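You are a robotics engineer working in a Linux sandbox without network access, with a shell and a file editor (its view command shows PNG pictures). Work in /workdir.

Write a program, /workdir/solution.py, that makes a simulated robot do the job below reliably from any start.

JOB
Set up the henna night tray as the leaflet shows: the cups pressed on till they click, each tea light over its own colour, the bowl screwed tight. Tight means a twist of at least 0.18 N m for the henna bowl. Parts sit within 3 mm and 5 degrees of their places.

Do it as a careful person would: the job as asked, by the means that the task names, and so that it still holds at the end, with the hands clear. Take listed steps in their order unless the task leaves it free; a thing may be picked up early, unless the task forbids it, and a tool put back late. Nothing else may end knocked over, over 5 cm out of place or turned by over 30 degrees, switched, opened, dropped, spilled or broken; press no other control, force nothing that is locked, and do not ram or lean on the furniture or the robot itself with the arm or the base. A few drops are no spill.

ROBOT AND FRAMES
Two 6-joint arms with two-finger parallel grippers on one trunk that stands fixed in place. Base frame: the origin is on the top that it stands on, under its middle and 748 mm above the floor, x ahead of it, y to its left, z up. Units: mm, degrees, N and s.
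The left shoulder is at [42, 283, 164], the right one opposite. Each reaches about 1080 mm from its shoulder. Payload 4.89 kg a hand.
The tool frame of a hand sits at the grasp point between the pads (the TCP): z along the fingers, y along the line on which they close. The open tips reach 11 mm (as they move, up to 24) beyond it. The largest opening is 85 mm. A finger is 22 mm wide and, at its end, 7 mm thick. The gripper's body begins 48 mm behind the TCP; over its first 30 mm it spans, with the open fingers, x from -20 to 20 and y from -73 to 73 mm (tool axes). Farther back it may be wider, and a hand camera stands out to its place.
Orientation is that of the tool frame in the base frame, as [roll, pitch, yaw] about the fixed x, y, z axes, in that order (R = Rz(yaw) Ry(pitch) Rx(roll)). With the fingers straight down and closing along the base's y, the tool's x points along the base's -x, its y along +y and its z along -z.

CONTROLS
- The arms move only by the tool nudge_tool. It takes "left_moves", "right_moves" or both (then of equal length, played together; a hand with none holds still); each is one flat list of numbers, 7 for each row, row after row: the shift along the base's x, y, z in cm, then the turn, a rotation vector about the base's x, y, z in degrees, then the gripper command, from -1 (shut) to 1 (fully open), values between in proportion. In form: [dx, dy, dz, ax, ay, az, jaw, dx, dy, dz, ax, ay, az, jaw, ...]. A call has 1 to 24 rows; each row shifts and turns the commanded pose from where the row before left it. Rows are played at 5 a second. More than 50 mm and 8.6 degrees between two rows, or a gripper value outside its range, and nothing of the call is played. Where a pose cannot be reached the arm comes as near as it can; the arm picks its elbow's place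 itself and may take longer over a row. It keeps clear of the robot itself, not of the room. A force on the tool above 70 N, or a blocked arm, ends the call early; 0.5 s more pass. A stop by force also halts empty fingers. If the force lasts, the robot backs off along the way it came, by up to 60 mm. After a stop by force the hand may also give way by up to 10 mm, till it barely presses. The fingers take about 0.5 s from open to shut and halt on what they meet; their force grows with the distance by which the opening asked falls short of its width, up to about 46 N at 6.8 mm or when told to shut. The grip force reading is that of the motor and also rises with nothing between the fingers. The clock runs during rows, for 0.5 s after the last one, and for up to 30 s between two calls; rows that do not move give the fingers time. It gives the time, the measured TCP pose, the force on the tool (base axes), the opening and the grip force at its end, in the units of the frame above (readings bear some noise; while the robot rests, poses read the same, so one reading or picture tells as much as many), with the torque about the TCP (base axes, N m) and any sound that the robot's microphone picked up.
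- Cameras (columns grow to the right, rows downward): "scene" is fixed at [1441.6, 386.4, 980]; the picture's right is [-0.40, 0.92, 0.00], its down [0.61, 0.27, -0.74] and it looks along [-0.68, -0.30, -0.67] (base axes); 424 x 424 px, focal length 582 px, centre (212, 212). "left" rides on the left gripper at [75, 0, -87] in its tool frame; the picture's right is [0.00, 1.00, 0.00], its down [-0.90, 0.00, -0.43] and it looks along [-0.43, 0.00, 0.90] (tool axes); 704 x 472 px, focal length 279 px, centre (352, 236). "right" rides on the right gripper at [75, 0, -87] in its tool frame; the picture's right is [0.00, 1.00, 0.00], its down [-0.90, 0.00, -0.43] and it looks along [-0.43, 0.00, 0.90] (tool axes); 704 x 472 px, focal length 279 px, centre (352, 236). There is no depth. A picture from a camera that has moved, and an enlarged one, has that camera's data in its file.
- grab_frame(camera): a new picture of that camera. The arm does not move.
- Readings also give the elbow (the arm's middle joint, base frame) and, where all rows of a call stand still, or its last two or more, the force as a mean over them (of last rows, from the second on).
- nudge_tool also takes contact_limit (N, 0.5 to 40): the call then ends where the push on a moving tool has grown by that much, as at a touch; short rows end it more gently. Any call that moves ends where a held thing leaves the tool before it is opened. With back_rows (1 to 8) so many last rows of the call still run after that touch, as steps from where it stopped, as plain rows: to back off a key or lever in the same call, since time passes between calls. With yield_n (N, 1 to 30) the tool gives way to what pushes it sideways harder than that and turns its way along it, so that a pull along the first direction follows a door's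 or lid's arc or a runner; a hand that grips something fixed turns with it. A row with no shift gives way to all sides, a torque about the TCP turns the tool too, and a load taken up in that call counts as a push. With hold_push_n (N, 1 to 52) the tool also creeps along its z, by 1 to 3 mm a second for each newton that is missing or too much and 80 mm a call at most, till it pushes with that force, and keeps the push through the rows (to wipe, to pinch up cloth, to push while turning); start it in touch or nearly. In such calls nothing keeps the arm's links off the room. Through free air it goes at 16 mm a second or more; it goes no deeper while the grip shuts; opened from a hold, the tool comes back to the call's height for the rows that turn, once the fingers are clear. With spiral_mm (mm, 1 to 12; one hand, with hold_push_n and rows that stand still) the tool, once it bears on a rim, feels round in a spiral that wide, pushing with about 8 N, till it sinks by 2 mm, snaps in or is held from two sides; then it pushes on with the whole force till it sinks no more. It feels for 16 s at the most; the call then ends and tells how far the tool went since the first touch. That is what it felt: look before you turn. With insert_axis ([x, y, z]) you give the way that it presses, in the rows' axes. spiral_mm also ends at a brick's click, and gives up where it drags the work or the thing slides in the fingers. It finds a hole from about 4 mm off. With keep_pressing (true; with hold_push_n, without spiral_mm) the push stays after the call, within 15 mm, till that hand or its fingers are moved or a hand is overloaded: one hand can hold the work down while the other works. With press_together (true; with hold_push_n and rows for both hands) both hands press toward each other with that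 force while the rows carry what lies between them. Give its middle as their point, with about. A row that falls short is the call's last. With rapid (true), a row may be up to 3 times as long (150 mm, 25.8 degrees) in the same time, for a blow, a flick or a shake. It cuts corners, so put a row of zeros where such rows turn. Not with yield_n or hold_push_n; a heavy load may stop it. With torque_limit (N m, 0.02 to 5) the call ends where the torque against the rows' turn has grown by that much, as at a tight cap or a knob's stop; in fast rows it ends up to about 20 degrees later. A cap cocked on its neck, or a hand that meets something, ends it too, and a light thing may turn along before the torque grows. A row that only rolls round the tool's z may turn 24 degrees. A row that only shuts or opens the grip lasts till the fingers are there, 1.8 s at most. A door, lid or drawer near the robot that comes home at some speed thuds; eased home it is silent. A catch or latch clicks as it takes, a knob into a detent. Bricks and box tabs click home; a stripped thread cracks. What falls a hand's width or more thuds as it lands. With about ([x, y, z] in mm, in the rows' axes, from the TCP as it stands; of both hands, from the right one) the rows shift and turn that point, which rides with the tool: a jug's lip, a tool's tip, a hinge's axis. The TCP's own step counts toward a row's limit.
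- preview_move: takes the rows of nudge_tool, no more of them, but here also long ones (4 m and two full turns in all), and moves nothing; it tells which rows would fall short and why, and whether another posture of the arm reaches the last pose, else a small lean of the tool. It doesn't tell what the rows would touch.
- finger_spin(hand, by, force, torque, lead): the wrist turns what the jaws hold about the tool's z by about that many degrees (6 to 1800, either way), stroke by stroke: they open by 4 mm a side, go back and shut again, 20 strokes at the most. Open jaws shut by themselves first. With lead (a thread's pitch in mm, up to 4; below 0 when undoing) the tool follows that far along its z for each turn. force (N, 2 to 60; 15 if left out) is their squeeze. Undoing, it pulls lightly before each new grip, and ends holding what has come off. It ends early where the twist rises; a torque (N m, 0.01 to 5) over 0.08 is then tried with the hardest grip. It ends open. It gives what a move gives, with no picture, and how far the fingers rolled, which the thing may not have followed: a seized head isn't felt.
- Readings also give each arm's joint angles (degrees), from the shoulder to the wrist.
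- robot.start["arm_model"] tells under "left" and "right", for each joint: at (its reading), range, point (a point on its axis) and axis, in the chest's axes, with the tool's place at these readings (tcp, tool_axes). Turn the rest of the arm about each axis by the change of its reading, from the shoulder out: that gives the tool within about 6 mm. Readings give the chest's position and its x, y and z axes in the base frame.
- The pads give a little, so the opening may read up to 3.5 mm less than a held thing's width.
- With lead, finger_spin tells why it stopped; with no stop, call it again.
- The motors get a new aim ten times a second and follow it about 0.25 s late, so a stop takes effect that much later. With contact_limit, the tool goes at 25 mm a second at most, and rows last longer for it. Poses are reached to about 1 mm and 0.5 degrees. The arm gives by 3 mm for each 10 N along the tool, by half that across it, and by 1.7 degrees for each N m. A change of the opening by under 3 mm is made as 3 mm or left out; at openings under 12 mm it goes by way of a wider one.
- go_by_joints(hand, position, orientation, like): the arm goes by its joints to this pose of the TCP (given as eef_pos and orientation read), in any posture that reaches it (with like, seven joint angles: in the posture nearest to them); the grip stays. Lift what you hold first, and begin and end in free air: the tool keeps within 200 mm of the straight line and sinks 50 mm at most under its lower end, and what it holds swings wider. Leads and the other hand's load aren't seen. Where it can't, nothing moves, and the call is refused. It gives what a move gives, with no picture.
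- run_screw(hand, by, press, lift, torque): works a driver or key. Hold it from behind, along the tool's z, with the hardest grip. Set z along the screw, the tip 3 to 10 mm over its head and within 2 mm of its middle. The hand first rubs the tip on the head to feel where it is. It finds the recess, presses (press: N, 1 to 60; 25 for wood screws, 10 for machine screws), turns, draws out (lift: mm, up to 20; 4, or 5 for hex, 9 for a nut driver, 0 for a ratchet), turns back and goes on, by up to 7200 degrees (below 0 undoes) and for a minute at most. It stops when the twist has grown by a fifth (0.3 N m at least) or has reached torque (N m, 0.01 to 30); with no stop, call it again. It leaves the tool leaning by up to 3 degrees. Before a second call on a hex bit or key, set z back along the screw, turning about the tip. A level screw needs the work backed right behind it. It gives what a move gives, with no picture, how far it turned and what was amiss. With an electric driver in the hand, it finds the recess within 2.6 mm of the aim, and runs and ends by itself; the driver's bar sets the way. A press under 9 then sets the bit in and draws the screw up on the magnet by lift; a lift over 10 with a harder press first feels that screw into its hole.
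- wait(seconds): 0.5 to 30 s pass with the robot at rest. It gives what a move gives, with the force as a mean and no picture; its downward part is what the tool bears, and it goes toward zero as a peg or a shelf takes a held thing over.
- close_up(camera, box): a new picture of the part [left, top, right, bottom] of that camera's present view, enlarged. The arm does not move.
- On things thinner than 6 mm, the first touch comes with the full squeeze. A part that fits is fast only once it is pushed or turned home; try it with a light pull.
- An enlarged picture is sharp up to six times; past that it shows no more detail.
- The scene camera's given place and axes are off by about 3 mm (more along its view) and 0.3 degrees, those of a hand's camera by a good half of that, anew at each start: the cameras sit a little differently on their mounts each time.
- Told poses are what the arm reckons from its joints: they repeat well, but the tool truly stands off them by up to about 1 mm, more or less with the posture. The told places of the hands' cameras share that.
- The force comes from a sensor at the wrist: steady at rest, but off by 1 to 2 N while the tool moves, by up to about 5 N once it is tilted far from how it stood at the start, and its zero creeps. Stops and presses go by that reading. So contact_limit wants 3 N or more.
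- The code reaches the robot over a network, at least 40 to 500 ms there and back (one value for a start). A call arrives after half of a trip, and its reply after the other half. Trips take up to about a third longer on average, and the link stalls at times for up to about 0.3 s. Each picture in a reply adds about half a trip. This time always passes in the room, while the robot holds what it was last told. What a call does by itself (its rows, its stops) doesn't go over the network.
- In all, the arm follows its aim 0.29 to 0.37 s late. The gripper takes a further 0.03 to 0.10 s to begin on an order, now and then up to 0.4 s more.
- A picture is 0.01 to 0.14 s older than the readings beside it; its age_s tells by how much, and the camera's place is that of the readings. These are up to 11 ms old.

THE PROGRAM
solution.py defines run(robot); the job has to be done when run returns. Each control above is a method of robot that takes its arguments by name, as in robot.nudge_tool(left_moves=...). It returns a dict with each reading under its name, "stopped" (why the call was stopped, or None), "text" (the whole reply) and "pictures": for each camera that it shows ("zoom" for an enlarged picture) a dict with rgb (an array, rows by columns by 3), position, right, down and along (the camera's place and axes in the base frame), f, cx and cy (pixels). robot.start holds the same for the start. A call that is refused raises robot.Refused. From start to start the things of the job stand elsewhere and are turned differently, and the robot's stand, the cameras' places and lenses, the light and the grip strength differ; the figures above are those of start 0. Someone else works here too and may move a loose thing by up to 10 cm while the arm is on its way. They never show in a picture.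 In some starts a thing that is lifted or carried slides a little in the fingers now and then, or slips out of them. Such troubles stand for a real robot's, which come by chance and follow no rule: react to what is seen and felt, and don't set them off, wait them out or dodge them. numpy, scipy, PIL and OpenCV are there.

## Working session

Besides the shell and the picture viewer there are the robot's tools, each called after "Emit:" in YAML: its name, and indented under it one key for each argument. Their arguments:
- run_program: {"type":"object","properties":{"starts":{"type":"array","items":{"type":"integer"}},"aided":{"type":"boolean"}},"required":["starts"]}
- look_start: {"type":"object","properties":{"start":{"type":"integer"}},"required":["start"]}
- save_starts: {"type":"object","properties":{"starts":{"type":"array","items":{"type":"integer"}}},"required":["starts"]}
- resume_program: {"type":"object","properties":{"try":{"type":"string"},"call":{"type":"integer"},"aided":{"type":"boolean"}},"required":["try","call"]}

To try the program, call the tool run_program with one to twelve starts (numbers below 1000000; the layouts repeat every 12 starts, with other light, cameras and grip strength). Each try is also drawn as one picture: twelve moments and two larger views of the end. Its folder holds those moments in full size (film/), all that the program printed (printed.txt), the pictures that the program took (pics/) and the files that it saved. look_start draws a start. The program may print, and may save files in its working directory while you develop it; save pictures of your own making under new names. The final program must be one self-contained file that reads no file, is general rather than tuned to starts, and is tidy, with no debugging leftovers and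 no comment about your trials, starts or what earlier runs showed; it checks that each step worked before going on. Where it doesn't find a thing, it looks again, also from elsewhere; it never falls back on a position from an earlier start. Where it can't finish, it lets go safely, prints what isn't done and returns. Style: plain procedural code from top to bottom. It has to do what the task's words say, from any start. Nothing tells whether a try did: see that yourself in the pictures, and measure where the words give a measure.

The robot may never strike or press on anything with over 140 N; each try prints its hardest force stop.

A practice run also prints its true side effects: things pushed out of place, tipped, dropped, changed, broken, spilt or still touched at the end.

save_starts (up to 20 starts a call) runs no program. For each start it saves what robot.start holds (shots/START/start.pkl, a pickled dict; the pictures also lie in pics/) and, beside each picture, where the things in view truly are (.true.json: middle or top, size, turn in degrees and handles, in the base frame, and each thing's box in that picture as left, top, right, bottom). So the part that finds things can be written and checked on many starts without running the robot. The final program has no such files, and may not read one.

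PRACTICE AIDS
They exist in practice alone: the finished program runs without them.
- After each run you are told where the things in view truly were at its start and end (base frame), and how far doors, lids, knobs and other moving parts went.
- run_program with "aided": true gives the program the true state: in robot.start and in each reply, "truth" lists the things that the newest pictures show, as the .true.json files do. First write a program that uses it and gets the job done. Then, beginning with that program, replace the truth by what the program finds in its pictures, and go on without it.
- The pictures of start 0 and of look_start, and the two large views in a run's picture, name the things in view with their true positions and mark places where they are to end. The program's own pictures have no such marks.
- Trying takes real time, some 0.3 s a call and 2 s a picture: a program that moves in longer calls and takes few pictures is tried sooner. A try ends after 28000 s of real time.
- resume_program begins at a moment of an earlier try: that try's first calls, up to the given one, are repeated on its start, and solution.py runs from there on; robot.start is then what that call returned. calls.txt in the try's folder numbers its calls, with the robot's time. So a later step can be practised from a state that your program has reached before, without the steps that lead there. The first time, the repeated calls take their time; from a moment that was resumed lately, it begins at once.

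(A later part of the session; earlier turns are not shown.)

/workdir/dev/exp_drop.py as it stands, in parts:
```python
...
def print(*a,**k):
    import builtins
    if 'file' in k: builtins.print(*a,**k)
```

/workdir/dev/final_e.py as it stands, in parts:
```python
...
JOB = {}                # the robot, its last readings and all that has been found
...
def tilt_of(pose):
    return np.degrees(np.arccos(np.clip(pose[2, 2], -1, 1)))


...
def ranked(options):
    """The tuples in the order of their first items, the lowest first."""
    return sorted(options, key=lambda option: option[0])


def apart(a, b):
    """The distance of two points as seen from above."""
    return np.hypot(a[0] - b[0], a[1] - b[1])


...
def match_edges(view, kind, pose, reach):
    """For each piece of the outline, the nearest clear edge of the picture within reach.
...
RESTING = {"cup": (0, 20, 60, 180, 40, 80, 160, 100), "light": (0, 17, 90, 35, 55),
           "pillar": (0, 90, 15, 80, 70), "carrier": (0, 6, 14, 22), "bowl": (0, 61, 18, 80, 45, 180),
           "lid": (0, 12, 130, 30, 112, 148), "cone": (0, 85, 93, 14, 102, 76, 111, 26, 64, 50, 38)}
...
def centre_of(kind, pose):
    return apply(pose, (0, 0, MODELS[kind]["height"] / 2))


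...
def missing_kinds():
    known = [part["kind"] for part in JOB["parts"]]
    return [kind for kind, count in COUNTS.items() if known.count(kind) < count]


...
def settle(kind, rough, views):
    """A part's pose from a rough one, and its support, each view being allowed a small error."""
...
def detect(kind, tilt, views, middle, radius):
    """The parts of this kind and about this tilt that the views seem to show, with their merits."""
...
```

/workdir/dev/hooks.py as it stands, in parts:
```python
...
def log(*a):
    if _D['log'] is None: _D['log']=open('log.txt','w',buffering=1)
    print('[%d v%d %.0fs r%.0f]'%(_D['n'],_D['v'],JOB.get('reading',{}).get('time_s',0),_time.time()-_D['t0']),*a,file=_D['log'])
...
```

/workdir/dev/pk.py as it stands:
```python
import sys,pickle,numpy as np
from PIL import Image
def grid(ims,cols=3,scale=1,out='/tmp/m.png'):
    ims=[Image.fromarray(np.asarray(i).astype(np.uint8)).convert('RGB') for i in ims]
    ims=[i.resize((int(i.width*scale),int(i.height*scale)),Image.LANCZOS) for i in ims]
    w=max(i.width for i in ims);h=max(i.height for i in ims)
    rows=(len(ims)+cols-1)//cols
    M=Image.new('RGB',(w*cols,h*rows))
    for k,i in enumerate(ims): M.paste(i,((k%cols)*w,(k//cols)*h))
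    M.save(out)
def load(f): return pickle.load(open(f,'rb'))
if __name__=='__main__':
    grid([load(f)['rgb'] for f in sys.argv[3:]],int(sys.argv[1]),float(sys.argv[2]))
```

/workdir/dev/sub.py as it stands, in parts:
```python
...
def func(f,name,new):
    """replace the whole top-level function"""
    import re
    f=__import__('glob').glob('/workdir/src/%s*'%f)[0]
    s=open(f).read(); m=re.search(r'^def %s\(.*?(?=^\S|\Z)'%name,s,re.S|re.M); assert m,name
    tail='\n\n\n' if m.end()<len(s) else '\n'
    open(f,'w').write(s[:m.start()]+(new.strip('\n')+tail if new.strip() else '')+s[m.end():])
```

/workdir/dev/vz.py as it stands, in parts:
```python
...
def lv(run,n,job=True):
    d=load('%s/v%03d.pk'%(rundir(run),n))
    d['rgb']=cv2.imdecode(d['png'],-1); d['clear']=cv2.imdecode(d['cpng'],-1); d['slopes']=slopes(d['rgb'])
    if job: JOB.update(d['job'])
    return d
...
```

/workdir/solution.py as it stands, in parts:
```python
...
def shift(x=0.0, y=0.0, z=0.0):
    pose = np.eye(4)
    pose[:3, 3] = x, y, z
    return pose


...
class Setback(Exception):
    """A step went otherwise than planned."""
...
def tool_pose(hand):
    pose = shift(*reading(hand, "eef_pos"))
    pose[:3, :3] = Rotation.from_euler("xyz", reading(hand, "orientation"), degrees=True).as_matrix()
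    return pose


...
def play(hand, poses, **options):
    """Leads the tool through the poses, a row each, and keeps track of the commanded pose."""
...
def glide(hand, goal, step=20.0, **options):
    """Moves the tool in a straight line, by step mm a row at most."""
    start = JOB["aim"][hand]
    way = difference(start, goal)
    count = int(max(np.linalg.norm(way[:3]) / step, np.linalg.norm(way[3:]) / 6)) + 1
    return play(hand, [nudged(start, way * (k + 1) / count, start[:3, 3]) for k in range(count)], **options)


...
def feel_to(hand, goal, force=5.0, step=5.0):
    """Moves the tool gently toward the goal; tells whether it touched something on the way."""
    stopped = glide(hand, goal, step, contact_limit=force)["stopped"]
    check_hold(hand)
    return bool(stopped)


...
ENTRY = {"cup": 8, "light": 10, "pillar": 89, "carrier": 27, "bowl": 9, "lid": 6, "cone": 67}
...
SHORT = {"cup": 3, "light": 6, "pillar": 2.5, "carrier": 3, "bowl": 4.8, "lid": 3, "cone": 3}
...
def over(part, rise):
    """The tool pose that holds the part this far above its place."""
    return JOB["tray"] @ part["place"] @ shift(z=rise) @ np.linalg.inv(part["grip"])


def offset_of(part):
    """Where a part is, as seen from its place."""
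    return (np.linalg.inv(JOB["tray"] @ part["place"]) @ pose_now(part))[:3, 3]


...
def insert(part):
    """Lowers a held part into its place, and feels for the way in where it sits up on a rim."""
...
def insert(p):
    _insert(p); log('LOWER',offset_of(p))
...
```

Emit:
run_program:
  starts: [263,264,265,266,267,268,269,270,271,272,273,274]

```text
start 263: the program ran to its end; ended at 848 s after 369 calls; force stops 0; side effects: none; picture: runs/060_start263/film.png
truly, at the start (base frame, mm): henna tray middle [351.0, -62.0, 40.0], turned 134.0 degrees; turned pillar middle [74.0, 191.0, 32.0], turned 138.0 degrees; cone carrier middle [206.0, 167.0, 10.0], turned 168.0 degrees; domed lid middle [589.0, -89.0, 20.0], turned -129.0 degrees; bridal henna cone middle [136.0, 28.0, 61.0], turned 138.0 degrees; tea light middle [575.0, -254.0, 9.0], turned -14.0 degrees; bridal henna cone middle [99.0, 62.0, 61.0], turned 138.0 degrees; tea light middle [735.0, -223.0, 9.0], turned 46.0 degrees; bridal henna cone middle [61.0, 95.0, 61.0], turned 138.0 degrees; tea light middle [637.0, -155.0, 9.0], turned -112.0 degrees; bridal henna cone middle [24.0, 128.0, 61.0], turned 138.0 degrees; tea light middle [491.0, -185.0, 9.0], turned -40.0 degrees; henna bowl middle [160.0, 281.0, 21.0], turned 48.0 degrees; candle cup middle [575.0, -390.0, 13.0], turned 25.0 degrees; candle cup middle [500.0, -320.0, 13.0], turned 123.0 degrees; candle cup middle [408.0, -294.0, 10.0], turned 7.0 degrees
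truly, at the end (base frame, mm): henna tray middle [349.0, -63.0, 40.0], turned 134.0 degrees; turned pillar middle [349.0, -63.0, 29.0], turned 98.0 degrees; cone carrier middle [349.0, -63.0, 69.0], turned 134.0 degrees; domed lid middle [349.0, -63.0, 131.0], turned -115.0 degrees; bridal henna cone middle [386.0, -101.0, 58.0], turned 152.0 degrees; tea light middle [252.0, -62.0, 22.0], turned 119.0 degrees; bridal henna cone middle [387.0, -26.0, 58.0], turned -112.0 degrees; tea light middle [348.0, -162.0, 22.0], turned 95.0 degrees; bridal henna cone middle [314.0, -25.0, 58.0], turned 122.0 degrees; tea light middle [448.0, -64.0, 22.0], turned 136.0 degrees; bridal henna cone middle [313.0, -98.0, 58.0], turned -178.0 degrees; tea light middle [351.0, 35.0, 22.0], turned -56.0 degrees; henna bowl middle [349.0, -63.0, 98.0], turned -8.0 degrees; candle cup middle [348.0, -161.0, 10.0], turned 101.0 degrees; candle cup middle [351.0, 35.0, 10.0], turned 62.0 degrees; candle cup middle [447.0, -65.0, 10.0], turned 155.0 degrees

start 264: the program ran to its end; ended at 732 s after 333 calls; force stops 0; side effects: none; picture: runs/060_start264/film.png
truly, at the start (base frame, mm): henna tray middle [359.0, 49.0, 37.0], turned 48.0 degrees; turned pillar middle [639.0, 292.0, 29.0], turned 47.0 degrees; cone carrier middle [612.0, 160.0, 7.0], turned 77.0 degrees; domed lid middle [350.0, -216.0, 17.0], turned -151.0 degrees; bridal henna cone middle [475.0, 232.0, 58.0], turned 47.0 degrees; tea light middle [209.0, -171.0, 6.0], turned 137.0 degrees; bridal henna cone middle [509.0, 269.0, 58.0], turned 47.0 degrees; tea light middle [226.0, -322.0, 6.0], turned 89.0 degrees; bridal henna cone middle [543.0, 306.0, 58.0], turned 47.0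 degrees; tea light middle [307.0, -274.0, 6.0], turned 46.0 degrees; bridal henna cone middle [576.0, 342.0, 58.0], turned 47.0 degrees; tea light middle [298.0, -151.0, 6.0], turned -13.0 degrees; henna bowl middle [783.0, 204.0, 18.0], turned -87.0 degrees; candle cup middle [55.0, -197.0, 10.0], turned 24.0 degrees; candle cup middle [131.0, -129.0, 10.0], turned -46.0 degrees; candle cup middle [168.0, -52.0, 10.0], turned -82.0 degrees
truly, at the end (base frame, mm): henna tray middle [358.0, 47.0, 37.0], turned 48.0 degrees; turned pillar middle [358.0, 47.0, 26.0], turned 55.0 degrees; cone carrier middle [358.0, 47.0, 66.0], turned 48.0 degrees; domed lid middle [358.0, 46.0, 128.0], turned -134.0 degrees; bridal henna cone middle [394.0, 87.0, 55.0], turned -116.0 degrees; tea light middle [353.0, 145.0, 19.0], turned -100.0 degrees; bridal henna cone middle [318.0, 82.0, 55.0], turned 94.0 degrees; tea light middle [456.0, 51.0, 19.0], turned 31.0 degrees; bridal henna cone middle [322.0, 8.0, 55.0], turned 94.0 degrees; tea light middle [362.0, -51.0, 19.0], turned 153.0 degrees; bridal henna cone middle [397.0, 14.0, 55.0], turned 140.0 degrees; tea light middle [259.0, 43.0, 19.0], turned -70.0 degrees; henna bowl middle [358.0, 47.0, 95.0], turned -91.0 degrees; candle cup middle [456.0, 51.0, 7.0], turned -35.0 degrees; candle cup middle [260.0, 42.0, 7.0], turned -94.0 degrees; candle cup middle [353.0, 145.0, 7.0], turned 11.0 degrees

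start 265: the program ran to its end; ended at 869 s after 353 calls; force stops 0; side effects: none; picture: runs/060_start265/film.png
truly, at the start (base frame, mm): henna tray middle [463.0, 58.0, 44.0], turned 89.0 degrees; turned pillar middle [493.0, 428.0, 36.0], turned 88.0 degrees; cone carrier middle [558.0, 310.0, 14.0], turned 118.0 degrees; domed lid middle [586.0, -155.0, 24.0], turned 89.0 degrees; bridal henna cone middle [407.0, 277.0, 65.0], turned 88.0 degrees; tea light middle [458.0, -232.0, 13.0], turned 89.0 degrees; bridal henna cone middle [409.0, 327.0, 65.0], turned 88.0 degrees; tea light middle [547.0, -346.0, 13.0], turned -152.0 degrees; bridal henna cone middle [411.0, 377.0, 65.0], turned 88.0 degrees; tea light middle [602.0, -237.0, 13.0], turned 154.0 degrees; bridal henna cone middle [413.0, 427.0, 65.0], turned 88.0 degrees; tea light middle [514.0, -175.0, 13.0], turned 174.0 degrees; henna bowl middle [603.0, 496.0, 20.0], turned 175.0 degrees; candle cup middle [379.0, -333.0, 17.0], turned -1.0 degrees; candle cup middle [365.0, -221.0, 17.0], turned 107.0 degrees; candle cup middle [283.0, -160.0, 9.0], turned 65.0 degrees
truly, at the end (base frame, mm): henna tray middle [461.0, 60.0, 44.0], turned 89.0 degrees; turned pillar middle [462.0, 59.0, 33.0], turned 50.0 degrees; cone carrier middle [461.0, 60.0, 73.0], turned 89.0 degrees; domed lid middle [461.0, 60.0, 135.0], turned 118.0 degrees; bridal henna cone middle [461.0, 7.0, 62.0], turned 117.0 degrees; tea light middle [529.0, -10.0, 26.0], turned 122.0 degrees; bridal henna cone middle [511.0, 59.0, 62.0], turned 177.0 degrees; tea light middle [390.0, -9.0, 26.0], turned 178.0 degrees; bridal henna cone middle [461.0, 113.0, 62.0], turned 87.0 degrees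; tea light middle [393.0, 129.0, 26.0], turned 124.0 degrees; bridal henna cone middle [407.0, 60.0, 62.0], turned 72.0 degrees; tea light middle [531.0, 128.0, 26.0], turned -90.0 degrees; henna bowl middle [461.0, 60.0, 102.0], turned 79.0 degrees; candle cup middle [391.0, -9.0, 14.0], turned 13.0 degrees; candle cup middle [530.0, -10.0, 14.0], turned -149.0 degrees; candle cup middle [531.0, 128.0, 14.0], turned 3.0 degrees

start 266: the program ran to its end; ended at 853 s after 369 calls; force stops 0; side effects: none; picture: runs/060_start266/film.png
truly, at the start (base frame, mm): henna tray middle [362.0, -28.0, 40.0], turned 139.0 degrees; turned pillar middle [103.0, 259.0, 32.0], turned -47.0 degrees; cone carrier middle [222.0, 206.0, 10.0], turned 170.0 degrees; domed lid middle [571.0, -87.0, 20.0], turned -96.0 degrees; bridal henna cone middle [157.0, 66.0, 61.0], turned 140.0 degrees; tea light middle [589.0, -202.0, 9.0], turned 140.0 degrees; bridal henna cone middle [118.0, 98.0, 61.0], turned 140.0 degrees; tea light middle [744.0, -190.0, 9.0], turned 38.0 degrees; bridal henna cone middle [80.0, 130.0, 61.0], turned 140.0 degrees; tea light middle [673.0, -72.0, 9.0], turned -33.0 degrees; bridal henna cone middle [42.0, 162.0, 61.0], turned 140.0 degrees; tea light middle [529.0, -153.0, 9.0], turned 140.0 degrees; henna bowl middle [173.0, 319.0, 21.0], turned 50.0 degrees; candle cup middle [617.0, -351.0, 13.0], turned 127.0 degrees; candle cup middle [539.0, -262.0, 13.0], turned 50.0 degrees; candle cup middle [479.0, -213.0, 13.0], turned 50.0 degrees
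truly, at the end (base frame, mm): henna tray middle [359.0, -30.0, 40.0], turned 139.0 degrees; turned pillar middle [359.0, -30.0, 29.0], turned -81.0 degrees; cone carrier middle [359.0, -30.0, 69.0], turned 139.0 degrees; domed lid middle [358.0, -30.0, 131.0], turned -77.0 degrees; bridal henna cone middle [399.0, -65.0, 58.0], turned -62.0 degrees; tea light middle [262.0, -37.0, 22.0], turned -96.0 degrees; bridal henna cone middle [394.0, 9.0, 58.0], turned -145.0 degrees; tea light middle [365.0, -128.0, 22.0], turned 86.0 degrees; bridal henna cone middle [320.0, 5.0, 58.0], turned 129.0 degrees; tea light middle [457.0, -24.0, 22.0], turned 61.0 degrees; bridal henna cone middle [324.0, -71.0, 58.0], turned -171.0 degrees; tea light middle [353.0, 68.0, 22.0], turned 69.0 degrees; henna bowl middle [359.0, -30.0, 98.0], turned -27.0 degrees; candle cup middle [365.0, -128.0, 10.0], turned 56.0 degrees; candle cup middle [353.0, 67.0, 10.0], turned 179.0 degrees; candle cup middle [457.0, -24.0, 10.0], turned 9.0 degrees

start 267: the program ran to its end; ended at 866 s after 351 calls; force stops 0; side effects: none; picture: runs/060_start267/film.png
truly, at the start (base frame, mm): henna tray middle [484.0, 24.0, 38.0], turned 90.0 degrees; turned pillar middle [479.0, 399.0, 31.0], turned 88.0 degrees; cone carrier middle [545.0, 281.0, 9.0], turned 118.0 degrees; domed lid middle [583.0, -172.0, 19.0], turned -76.0 degrees; bridal henna cone middle [394.0, 247.0, 60.0], turned 88.0 degrees; tea light middle [535.0, -251.0, 8.0], turned -89.0 degrees; bridal henna cone middle [396.0, 297.0, 60.0], turned 88.0 degrees; tea light middle [603.0, -357.0, 8.0], turned 46.0 degrees; bridal henna cone middle [397.0, 347.0, 60.0], turned 88.0 degrees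; tea light middle [592.0, -280.0, 8.0], turned -33.0 degrees; bridal henna cone middle [399.0, 397.0, 60.0], turned 88.0 degrees; tea light middle [459.0, -182.0, 8.0], turned 88.0 degrees; henna bowl middle [604.0, 389.0, 20.0], turned -2.0 degrees; candle cup middle [376.0, -335.0, 12.0], turned -2.0 degrees; candle cup middle [364.0, -259.0, 12.0], turned -120.0 degrees; candle cup middle [341.0, -183.0, 12.0], turned 84.0 degrees
truly, at the end (base frame, mm): henna tray middle [482.0, 25.0, 38.0], turned 90.0 degrees; turned pillar middle [483.0, 25.0, 27.0], turned 36.0 degrees; cone carrier middle [482.0, 25.0, 67.0], turned 89.0 degrees; domed lid middle [483.0, 25.0, 129.0], turned -61.0 degrees; bridal henna cone middle [482.0, -28.0, 57.0], turned 103.0 degrees; tea light middle [551.0, -45.0, 21.0], turned -44.0 degrees; bridal henna cone middle [533.0, 25.0, 57.0], turned -168.0 degrees; tea light middle [412.0, -43.0, 21.0], turned -1.0 degrees; bridal henna cone middle [483.0, 78.0, 57.0], turned 87.0 degrees; tea light middle [413.0, 95.0, 21.0], turned 12.0 degrees; bridal henna cone middle [430.0, 25.0, 57.0], turned 132.0 degrees; tea light middle [552.0, 94.0, 21.0], turned 88.0 degrees; henna bowl middle [482.0, 25.0, 96.0], turned -71.0 degrees; candle cup middle [414.0, 95.0, 9.0], turned 132.0 degrees; candle cup middle [552.0, 94.0, 9.0], turned -136.0 degrees; candle cup middle [551.0, -45.0, 9.0], turned -172.0 degrees
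Setback: the cup is no longer where it was.

start 268: the simulator could not run this start; take another

start 269: the simulator could not run this start; take another

start 270: the program ran to its end; ended at 965 s after 391 calls; force stops 0; side effects: none; picture: runs/060_start270/film.png
truly, at the start (base frame, mm): henna tray middle [502.0, 59.0, 37.0], turned 97.0 degrees; turned pillar middle [468.0, 419.0, 29.0], turned 94.0 degrees; cone carrier middle [608.0, 304.0, 7.0], turned 178.0 degrees; domed lid middle [638.0, -137.0, 17.0], turned -145.0 degrees; bridal henna cone middle [399.0, 259.0, 58.0], turned 94.0 degrees; tea light middle [531.0, -235.0, 6.0], turned -20.0 degrees; bridal henna cone middle [395.0, 309.0, 58.0], turned 94.0 degrees; tea light middle [464.0, -237.0, 6.0], turned -59.0 degrees; bridal henna cone middle [392.0, 359.0, 58.0], turned 94.0 degrees; tea light middle [606.0, -234.0, 6.0], turned 94.0 degrees; bridal henna cone middle [389.0, 408.0, 58.0], turned 94.0 degrees; tea light middle [520.0, -168.0, 6.0], turned -49.0 degrees; henna bowl middle [311.0, 420.0, 13.0], turned 35.0 degrees; candle cup middle [431.0, -323.0, 10.0], turned 4.0 degrees; candle cup middle [392.0, -251.0, 10.0], turned -180.0 degrees; candle cup middle [366.0, -174.0, 7.0], turned -25.0 degrees
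truly, at the end (base frame, mm): henna tray middle [502.0, 61.0, 37.0], turned 97.0 degrees; turned pillar middle [502.0, 60.0, 26.0], turned 45.0 degrees; cone carrier middle [502.0, 60.0, 66.0], turned -173.0 degrees; domed lid middle [503.0, 60.0, 128.0], turned -123.0 degrees; bridal henna cone middle [508.0, 7.0, 55.0], turned 131.0 degrees; tea light middle [425.0, 121.0, 19.0], turned -61.0 degrees; bridal henna cone middle [555.0, 67.0, 55.0], turned -169.0 degrees; tea light middle [441.0, -16.0, 19.0], turned -116.0 degrees; bridal henna cone middle [496.0, 110.0, 55.0], turned 85.0 degrees; tea light middle [579.0, 0.0, 19.0], turned -155.0 degrees; bridal henna cone middle [452.0, 54.0, 55.0], turned 145.0 degrees; tea light middle [563.0, 137.0, 19.0], turned 33.0 degrees; henna bowl middle [502.0, 61.0, 95.0], turned -119.0 degrees; candle cup middle [425.0, 121.0, 7.0], turned 55.0 degrees; candle cup middle [562.0, 138.0, 7.0], turned 126.0 degrees; candle cup middle [579.0, 0.0, 7.0], turned 32.0 degrees
Setback: the left hand did not arrive (stopped in row 5 (left hand): the held thing left the tool; the commanded pose is now the measured one).
Setback: the pillar is no longer where it was.

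start 271: the simulator could not run this start; take another

start 272: the simulator could not run this start; take another

start 273: the program ran to its end; ended at 747 s after 348 calls; force stops 0; side effects: none; picture: runs/060_start273/film.png
truly, at the start (base frame, mm): henna tray middle [384.0, 23.0, 40.0], turned 44.0 degrees; turned pillar middle [653.0, 253.0, 32.0], turned 67.0 degrees; cone carrier middle [618.0, 122.0, 10.0], turned -29.0 degrees; domed lid middle [292.0, -212.0, 20.0], turned 36.0 degrees; bridal henna cone middle [467.0, 239.0, 61.0], turned 45.0 degrees; tea light middle [176.0, -169.0, 9.0], turned 3.0 degrees; bridal henna cone middle [502.0, 274.0, 61.0], turned 45.0 degrees; tea light middle [121.0, -308.0, 9.0], turned 139.0 degrees; bridal henna cone middle [538.0, 309.0, 61.0], turned 45.0 degrees; tea light middle [209.0, -218.0, 9.0], turned 119.0 degrees; bridal henna cone middle [573.0, 344.0, 61.0], turned 45.0 degrees; tea light middle [280.0, -134.0, 9.0], turned -70.0 degrees; henna bowl middle [747.0, 188.0, 21.0], turned 51.0 degrees; candle cup middle [45.0, -139.0, 13.0], turned -54.0 degrees; candle cup middle [108.0, -93.0, 13.0], turned -54.0 degrees; candle cup middle [165.0, -19.0, 13.0], turned -50.0 degrees
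truly, at the end (base frame, mm): henna tray middle [382.0, 24.0, 40.0], turned 45.0 degrees; turned pillar middle [383.0, 24.0, 29.0], turned 35.0 degrees; cone carrier middle [382.0, 24.0, 69.0], turned -46.0 degrees; domed lid middle [383.0, 24.0, 131.0], turned 65.0 degrees; bridal henna cone middle [420.0, 61.0, 58.0], turned -121.0 degrees; tea light middle [382.0, 122.0, 22.0], turned 108.0 degrees; bridal henna cone middle [345.0, 60.0, 58.0], turned 104.0 degrees; tea light middle [481.0, 23.0, 22.0], turned -131.0 degrees; bridal henna cone middle [344.0, -14.0, 58.0], turned 44.0 degrees; tea light middle [381.0, -74.0, 22.0], turned -137.0 degrees; bridal henna cone middle [418.0, -12.0, 58.0], turned 74.0 degrees; tea light middle [284.0, 25.0, 22.0], turned -131.0 degrees; henna bowl middle [382.0, 24.0, 98.0], turned -5.0 degrees; candle cup middle [480.0, 23.0, 10.0], turned -114.0 degrees; candle cup middle [284.0, 25.0, 10.0], turned -54.0 degrees; candle cup middle [383.0, 122.0, 10.0], turned -110.0 degrees

start 274: the program ran to its end; ended at 788 s after 357 calls; force stops 0; side effects: none; picture: runs/060_start274/film.png
truly, at the start (base frame, mm): henna tray middle [531.0, -22.0, 42.0], turned 86.0 degrees; turned pillar middle [544.0, 341.0, 34.0], turned 86.0 degrees; cone carrier middle [605.0, 221.0, 12.0], turned 116.0 degrees; domed lid middle [604.0, -216.0, 22.0], turned 78.0 degrees; bridal henna cone middle [452.0, 192.0, 63.0], turned 86.0 degrees; tea light middle [504.0, -306.0, 11.0], turned -128.0 degrees; bridal henna cone middle [456.0, 242.0, 63.0], turned 86.0 degrees; tea light middle [597.0, -413.0, 11.0], turned 26.0 degrees; bridal henna cone middle [460.0, 292.0, 63.0], turned 86.0 degrees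; tea light middle [627.0, -333.0, 11.0], turned -57.0 degrees; bridal henna cone middle [464.0, 342.0, 63.0], turned 86.0 degrees; tea light middle [522.0, -224.0, 11.0], turned 29.0 degrees; henna bowl middle [714.0, 388.0, 18.0], turned -43.0 degrees; candle cup middle [402.0, -388.0, 15.0], turned -4.0 degrees; candle cup middle [408.0, -311.0, 15.0], turned -4.0 degrees; candle cup middle [354.0, -233.0, 11.0], turned -163.0 degrees
truly, at the end (base frame, mm): henna tray middle [530.0, -22.0, 42.0], turned 86.0 degrees; turned pillar middle [530.0, -21.0, 31.0], turned 48.0 degrees; cone carrier middle [530.0, -22.0, 71.0], turned 86.0 degrees; domed lid middle [530.0, -21.0, 133.0], turned 154.0 degrees; bridal henna cone middle [535.0, 31.0, 60.0], turned 67.0 degrees; tea light middle [466.0, 52.0, 24.0], turned -12.0 degrees; bridal henna cone middle [480.0, -19.0, 60.0], turned 171.0 degrees; tea light middle [604.0, 42.0, 24.0], turned 127.0 degrees; bridal henna cone middle [526.0, -74.0, 60.0], turned 99.0 degrees; tea light middle [593.0, -95.0, 24.0], turned 53.0 degrees; bridal henna cone middle [582.0, -25.0, 60.0], turned 171.0 degrees; tea light middle [455.0, -86.0, 24.0], turned -35.0 degrees; henna bowl middle [530.0, -22.0, 100.0], turned -142.0 degrees; candle cup middle [604.0, 42.0, 12.0], turned -54.0 degrees; candle cup middle [456.0, -86.0, 12.0], turned 82.0 degrees; candle cup middle [466.0, 53.0, 12.0], turned -125.0 degrees
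Setback: the right hand did not arrive (stopped in row 5 (right hand): the held thing left the tool; the commanded pose is now the measured one).
Setback: the right hand did not arrive (stopped in row 6 (right hand): the held thing left the tool; the commanded pose is now the measured one).
```

```bash
cd /workdir && cat > dev/c7.py <<'E'
from vz import *
import re,os,time
new=support
def old(kind,pose,views):
    borne, sight = 0.0, 0.0
    for view in views:
        _, _, gaps, pixel, share = match_edges(view, kind, pose, 0.8)
        if share:
            borne += share * np.mean(np.abs(gaps) < 0.3 + 0.6 * pixel); sight += share
    return borne / max(sight, 0.2 if kind == "tray" else 0.6)
import vz
k=0
for d in sorted(glob.glob('runs/0[2-9]*_start*'),reverse=True):
    if int(d[5:8])<26 or not os.path.exists(d+'/log.txt') or not glob.glob(d+'/v*.pk'): continue
    run=(int(d[5:8]),d.split('start')[1]); cnt=0
    for l in open(d+'/log.txt'):
        m=re.search(r'= overlook \(\[(.*?)\], (\d+).*-> \((.*?)\)',l)
        if not m or int(m[2])==230: continue
        ns=[int(x.strip()[1:]) for x in m[3].split(',')]
        try:
            dd=load('%s/v%03d.pk'%(d,ns[-1]))
        except Exception: continue
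        JOB.update(dd['job']); JOB.setdefault('refuted',[])
        if 'cone' not in missing_kinds() or cnt>=2: continue
        cnt+=1; k+=1
        if k%2!=int(sys.argv[1]): continue
        views=[lv(run,n) for n in ns]; mid=np.array(m[1].split(','),float)
        found=[f for t in RESTING['cone'][:7] for f in detect('cone',t,views,mid,int(m[2]))]
        out=[]
        for merit,p in reversed(ranked(found)):
            if all(apart(centre_of('cone',p['pose']),centre_of('cone',q['pose']))>25 for _,q in out): out.append((merit,p))
        s=''
        for merit,p in out[:2]:
            vz.support=new; a=settle('cone',p['pose'],views)[1]; vz.support=old; b=settle('cone',p['pose'],views)[1]; vz.support=new
            s+=' | %.2f (%+.2f) t%.0f'%(merit,a-b,tilt_of(p['pose']))
        print(run,ns[0],s,flush=True)
E
(timeout 500 ./py dev/c7.py 0 > /tmp/a0 2>&1 & timeout 500 ./py dev/c7.py 1 > /tmp/a1 2>&1; wait); cat /tmp/a0 /tmp/a1
```

```text
(58, '246') 20  | 1.56 (+0.00) t0 | 0.44 (-0.19) t116
(54, '232') 92  | 1.47 (+0.00) t1 | 0.63 (+0.00) t1
(33, '95') 120  | 1.35 (+0.03) t98 | 1.08 (+0.00) t20
(33, '88') 128  | 1.33 (+0.02) t96 | 0.83 (+0.01) t85
(33, '56') 107  | 1.16 (+0.02) t85 | 0.62 (-0.01) t85
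(33, '50') 97  | 0.73 (+0.03) t90 | 0.59 (+0.00) t16
(30, '4') 106  | 1.12 (+0.00) t15
(29, '0') 98  | 1.79 (+0.07) t85 | 0.80 (+0.01) t101
(26, '8') 97  | 1.09 (+0.01) t85 | 0.66 (+0.00) t102
(26, '7') 143  | 1.13 (+0.01) t107 | 0.93 (+0.05) t80
(26, '6') 183  | 0.79 (+0.00) t14 | 0.49 (-0.01) t104
(59, '259') 20  | 1.64 (+0.00) t0
(54, '238') 90  | 1.54 (+0.04) t85 | 0.75 (+0.02) t103
(33, '95') 111  | 1.27 (+0.02) t85 | 0.68 (+0.00) t3
(33, '94') 123  | 1.65 (+0.07) t84 | 0.80 (+0.01) t101
(33, '84') 96  | 1.66 (+0.07) t85 | 0.85 (+0.00) t14
(33, '56') 128  | 1.54 (+0.03) t85 | 0.98 (+0.00) t14
(33, '50') 100  | 0.61 (+0.00) t18
(29, '0') 92  | 1.08 (+0.04) t91 | 0.85 (+0.00) t12
(26, '8') 20  | 1.56 (+0.00) t0
(26, '7') 113  | 1.50 (+0.06) t84 | 0.83 (+0.01) t82
(26, '6') 180  | 0.51 (+0.01) t84 | 0.39 (-0.02) t121
(26, '5') 93  | 0.85 (+0.00) t14 | 0.80 (+0.02) t79
```

```bash
cd /workdir && cat > dev/e5.py <<'E'
import sys; sys.path.insert(0,'dev')
from sub import *
func('85','insert','''def insert(part):
    """Lowers a held part into its place, and feels for the way in where it sits up on a rim."""
    kind, hand = part["kind"], part["hand"]
    feel_to(hand, over(part, SHORT[kind]), 5, 4)
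    for force, spiral in ((5, 0), (9, 0), (5, 1.5), (5, 2.5)):
        goal = over(part, -5)
        if spiral:
            play(hand, [JOB["aim"][hand]] * 3, hold_push_n=8, spiral_mm=spiral, insert_axis=[0, 0, -1])
            JOB["aim"][hand] = tool_pose(hand)
            glide(hand, shift(z=3) @ JOB["aim"][hand], 1.5)
            goal = shift(z=-offset_of(part)[2] - 5) @ JOB["aim"][hand]
        touched = feel_to(hand, goal, force, 1.5)
        x, y, left = offset_of(part)
        if left < SHORT[kind]:
            break
    missed_socket = kind == "cone" and (not touched or np.hypot(x, y) > 4)
    if missed_socket or left >= SHORT[kind]:
        glide(hand, shift(z=ENTRY[kind] + 14 - left) @ JOB["aim"][hand], 6)
        raise Setback(f"the {kind} does not go down into its place")
''')
E
./py dev/e5.py; ./mk && ./lint; cat src/82_leaflet.py; grep -nE "open\(|pickle|start [0-9]|trial|debug|TODO" solution.py; cp solution.py dev/final_f.py; rm -rf dev/src_f; cp -r src dev/src_f
```

```text
2152 solution.py


# ---------------------------------------------------------------- making room
# The leaflet may stand so close to a shoulder that the arm cannot reach its parts.

def on_table(pose):
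    """The nearest pose that stands level on the table."""
    return shift(*pose[:2, 3], JOB["table"]) @ turn(z=bearing(pose[:3, 0]))


def leaflet_pinch(goal):
    """A hand and a tool pose in the leaflet's frame with which to carry it to the goal, or None."""
    start, options = JOB["leaflet"], []
    for hand in HANDS:
        rooms, parked = [], rest_joints(OTHER[hand])
        for pose in (goal, start):
            set_leaflet(pose)
            rooms.append((surroundings(hand, other_joints=parked), pose))
        for aside, swing, half in itertools.product((0, -50, 50, -100, 100), range(-40, 41, 20), (0, 180)):
            pinch = (turn(x=LEAFLET_SLOPE) @ shift(aside, LEAFLET_HEIGHT - 22, -1) @ turn(z=swing)
                     @ turn(x=90) @ turn(z=half) @ shift(z=4 - tip_reach(0)))
            spare = min(clearance(room, hand, pose @ pinch @ shift(z=-back), 45)
                        for room, pose in rooms for back in (0, 50))
            if spare > 2:
                cost = strain(hand, start @ pinch) + 20 / spare + abs(aside) / 30 + abs(swing) / 40
                options.append((cost, hand, pinch))
    return ranked(options)[0][1:] if options else None


def leaflet_check():
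    """A test of whether the leaflet has room at a pose."""
    room, half = packed(things_on_table("leaflet")), LEAFLET_WIDTH / 2
    corners = [(-half, 0, 0), (-half, LEAFLET_FOOT, 0), (half, LEAFLET_FOOT, 0), (half, 0, 0)]
    border = np.vstack([leaflet_edges(0, 8)] + [line_edge(a, b, 8) for a, b in zip(corners, corners[1:])])
    border = np.c_[border[:, :3] + 3 * UP, np.zeros(len(border))]
    robot = [MAST] + [arm_balls(hand, rest_joints(hand), 0)[1] for hand in HANDS]

    def gaps(pose):
        own = packed(leaflet_blocks(pose).values())
        return np.r_[block_gaps(room, posed_balls(pose, border)), [block_gap(own, rods) for rods in robot]]

    least = np.minimum(gaps(on_table(JOB["leaflet"])), 8) - 0.5
    return lambda pose: (gaps(pose) >= least).all()


def leaflet_places():
    """Pairs (how far off, pose) round the leaflet's own place that it has a free way to."""
    has_room, now = leaflet_check(), on_table(JOB["leaflet"])
    middle = apply(JOB["leaflet home"], (0, LEAFLET_FOOT / 2, 0))
    for offset, yaw in itertools.product(square_grid(130.5, 9), range(-24, 25, 4)):
        pose = nudged(JOB["leaflet home"], np.r_[offset, 0, 0, yaw], middle)
        if np.linalg.norm(offset) < 130 and has_room(pose):
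            way = difference(now, pose)
            if all(has_room(nudged(now, share * way, now[:3, 3])) for share in (0.5, 0.25, 0.75)):
                yield np.linalg.norm(offset) + 1.5 * abs(yaw), pose


def slide_leaflet(goals):
    """Carries the leaflet, by its top edge, to the first goal that a hand can take it to."""
    for goal in goals[:12]:
        choice = leaflet_pinch(goal)
        if choice:
            break
    else:
        return False
    hand, pinch = choice
    park(OTHER[hand])
    JOB["jaw"][hand] = 45.0
    for _ in range(3):
        travel(hand, JOB["leaflet"] @ pinch @ shift(z=-50))
        if measure_leaflet(hand) < 15:
            break
    if feel_to(hand, JOB["leaflet"] @ pinch):
        raise Setback("the fingers met something on their way to the leaflet")
    set_jaw(hand, 0)
    glide(hand, shift(z=11) @ JOB["aim"][hand], 3)
    feel_to(hand, shift(z=11) @ goal @ pinch, 6, 4)
    feel_to(hand, shift(z=(goal @ pinch - JOB["aim"][hand])[2, 3]) @ JOB["aim"][hand], 3, 1.5)
    set_jaw(hand, 45)
    set_leaflet(on_table(tool_pose(hand) @ np.linalg.inv(pinch)))
    glide(hand, JOB["aim"][hand] @ shift(z=-50), 12)
    measure_leaflet(hand)
    return True


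def measure_leaflet(hand):
    """Finds the leaflet's pose anew; gives how far that lies from the old one."""
    before, views = JOB["leaflet"], [look("scene", apply(JOB["leaflet"], (0, 75, 130)), 330), look(hand)]
    pose, borne = best_of(fit("leaflet", before, views, slack, (8, 6, 4, 3, 2, 2))
                          for slack in (ON_TABLE, (8, 8, 1, 1, 1, 3)))
    if borne > 0.3:
        set_leaflet(pose)
    else:
        find_leaflet(views)
    return np.abs(apply(JOB["leaflet"] - before, MODELS["leaflet"]["edges"][:, :3])).max()


def make_room(part):
    """Slides the leaflet aside if that gives a better grasp of the part; tells whether it did."""
    def arm_at(part, grasp):
        hand, grip, _ = grasp
        first = joints_for(hand, part["pose"] @ np.linalg.inv(grip))
        last = joints_for(hand, pointing_down(apply(JOB["tray"], (0, 0, 100)), 180))
        way = np.linspace(first, first if last is None else last, 8)
        swept = [arm_balls(hand, joints, 85)[1] for joints in way]
        return np.vstack(swept + arm_balls(hand, first, 85)[2:5])

    def cost(pose):
        room = packed(leaflet_blocks(pose).values())
        gaps = np.array([block_gap(room, arm) for arm in wanted + later])
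        leans = [grasp[2] + max(12 - spare, 0) for grasp, spare in zip(grasps, gaps) if spare > 3]
        return 3 * min(leans, default=np.inf) + 3 * np.clip(8 - gaps[len(wanted):], 0, 6).sum()

    leaflet, lean = JOB["leaflet"], next(grasps_for(part), (None, None, 108))[2]
    set_leaflet(shift(z=-1000))
    grasps = list(distinct(part["kind"], grasps_for(part, lean - 12)))
    wanted = [arm_at(part, grasp) for grasp in grasps]
    later = [arm_at(other, grasp) for other in JOB["parts"] if other["state"] == "loose"
             for grasp in itertools.islice(grasps_for(other, 0), 1)]
    set_leaflet(leaflet)
    options = [(cost(pose) + far, pose) for far, pose in leaflet_places()] if grasps else []
    return slide_leaflet([pose for price, pose in ranked(options) if price < np.inf])


def put_leaflet_back():
    """Carries the leaflet to its own place or, if the tray is in the way now, close to it."""
    home = JOB["leaflet home"]
    if np.abs(difference(home, JOB["leaflet"])).max() < 10:
        return
    rim = posed_balls(JOB["tray"], circle_edge(TRAY_RADIUS, 0)[:, :4] * (1, 1, 1, 0))
    is_free = block_gap(packed(leaflet_blocks(home).values()), rim) > 4
    if not (is_free and slide_leaflet([home])):
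        slide_leaflet([pose for _, pose in ranked(leaflet_places())])
    if np.abs(difference(home, JOB["leaflet"])).max() > 28:
        raise Setback("the leaflet is not back at its place")
1245:            trial = nudged(pose, move, centre_of(kind, pose))
1246:            scores = edge_scores(kind, trial, views, offsets)
1247:            best = best_of([best, (shift(*offsets[scores.argmax()]) @ trial, scores.max())])
```

```bash
cd /workdir && sed -i 's/\btrial\b/moved/g' src/72_search.py && ./mk && ./lint; cp solution.py dev/final_f.py; rm -rf dev/src_f; cp -r src dev/src_f; md5sum solution.py; tail -5 solution.py
```

```text
2152 solution.py
7537daf69481fcd3be44cb5793a3e783  solution.py
    if not persist(put_leaflet_back):
        print("Not done: putting the leaflet back.")
    for hand in HANDS:
        if not persist(park, hand):
            print(f"Not done: parking the {hand} arm.")
```

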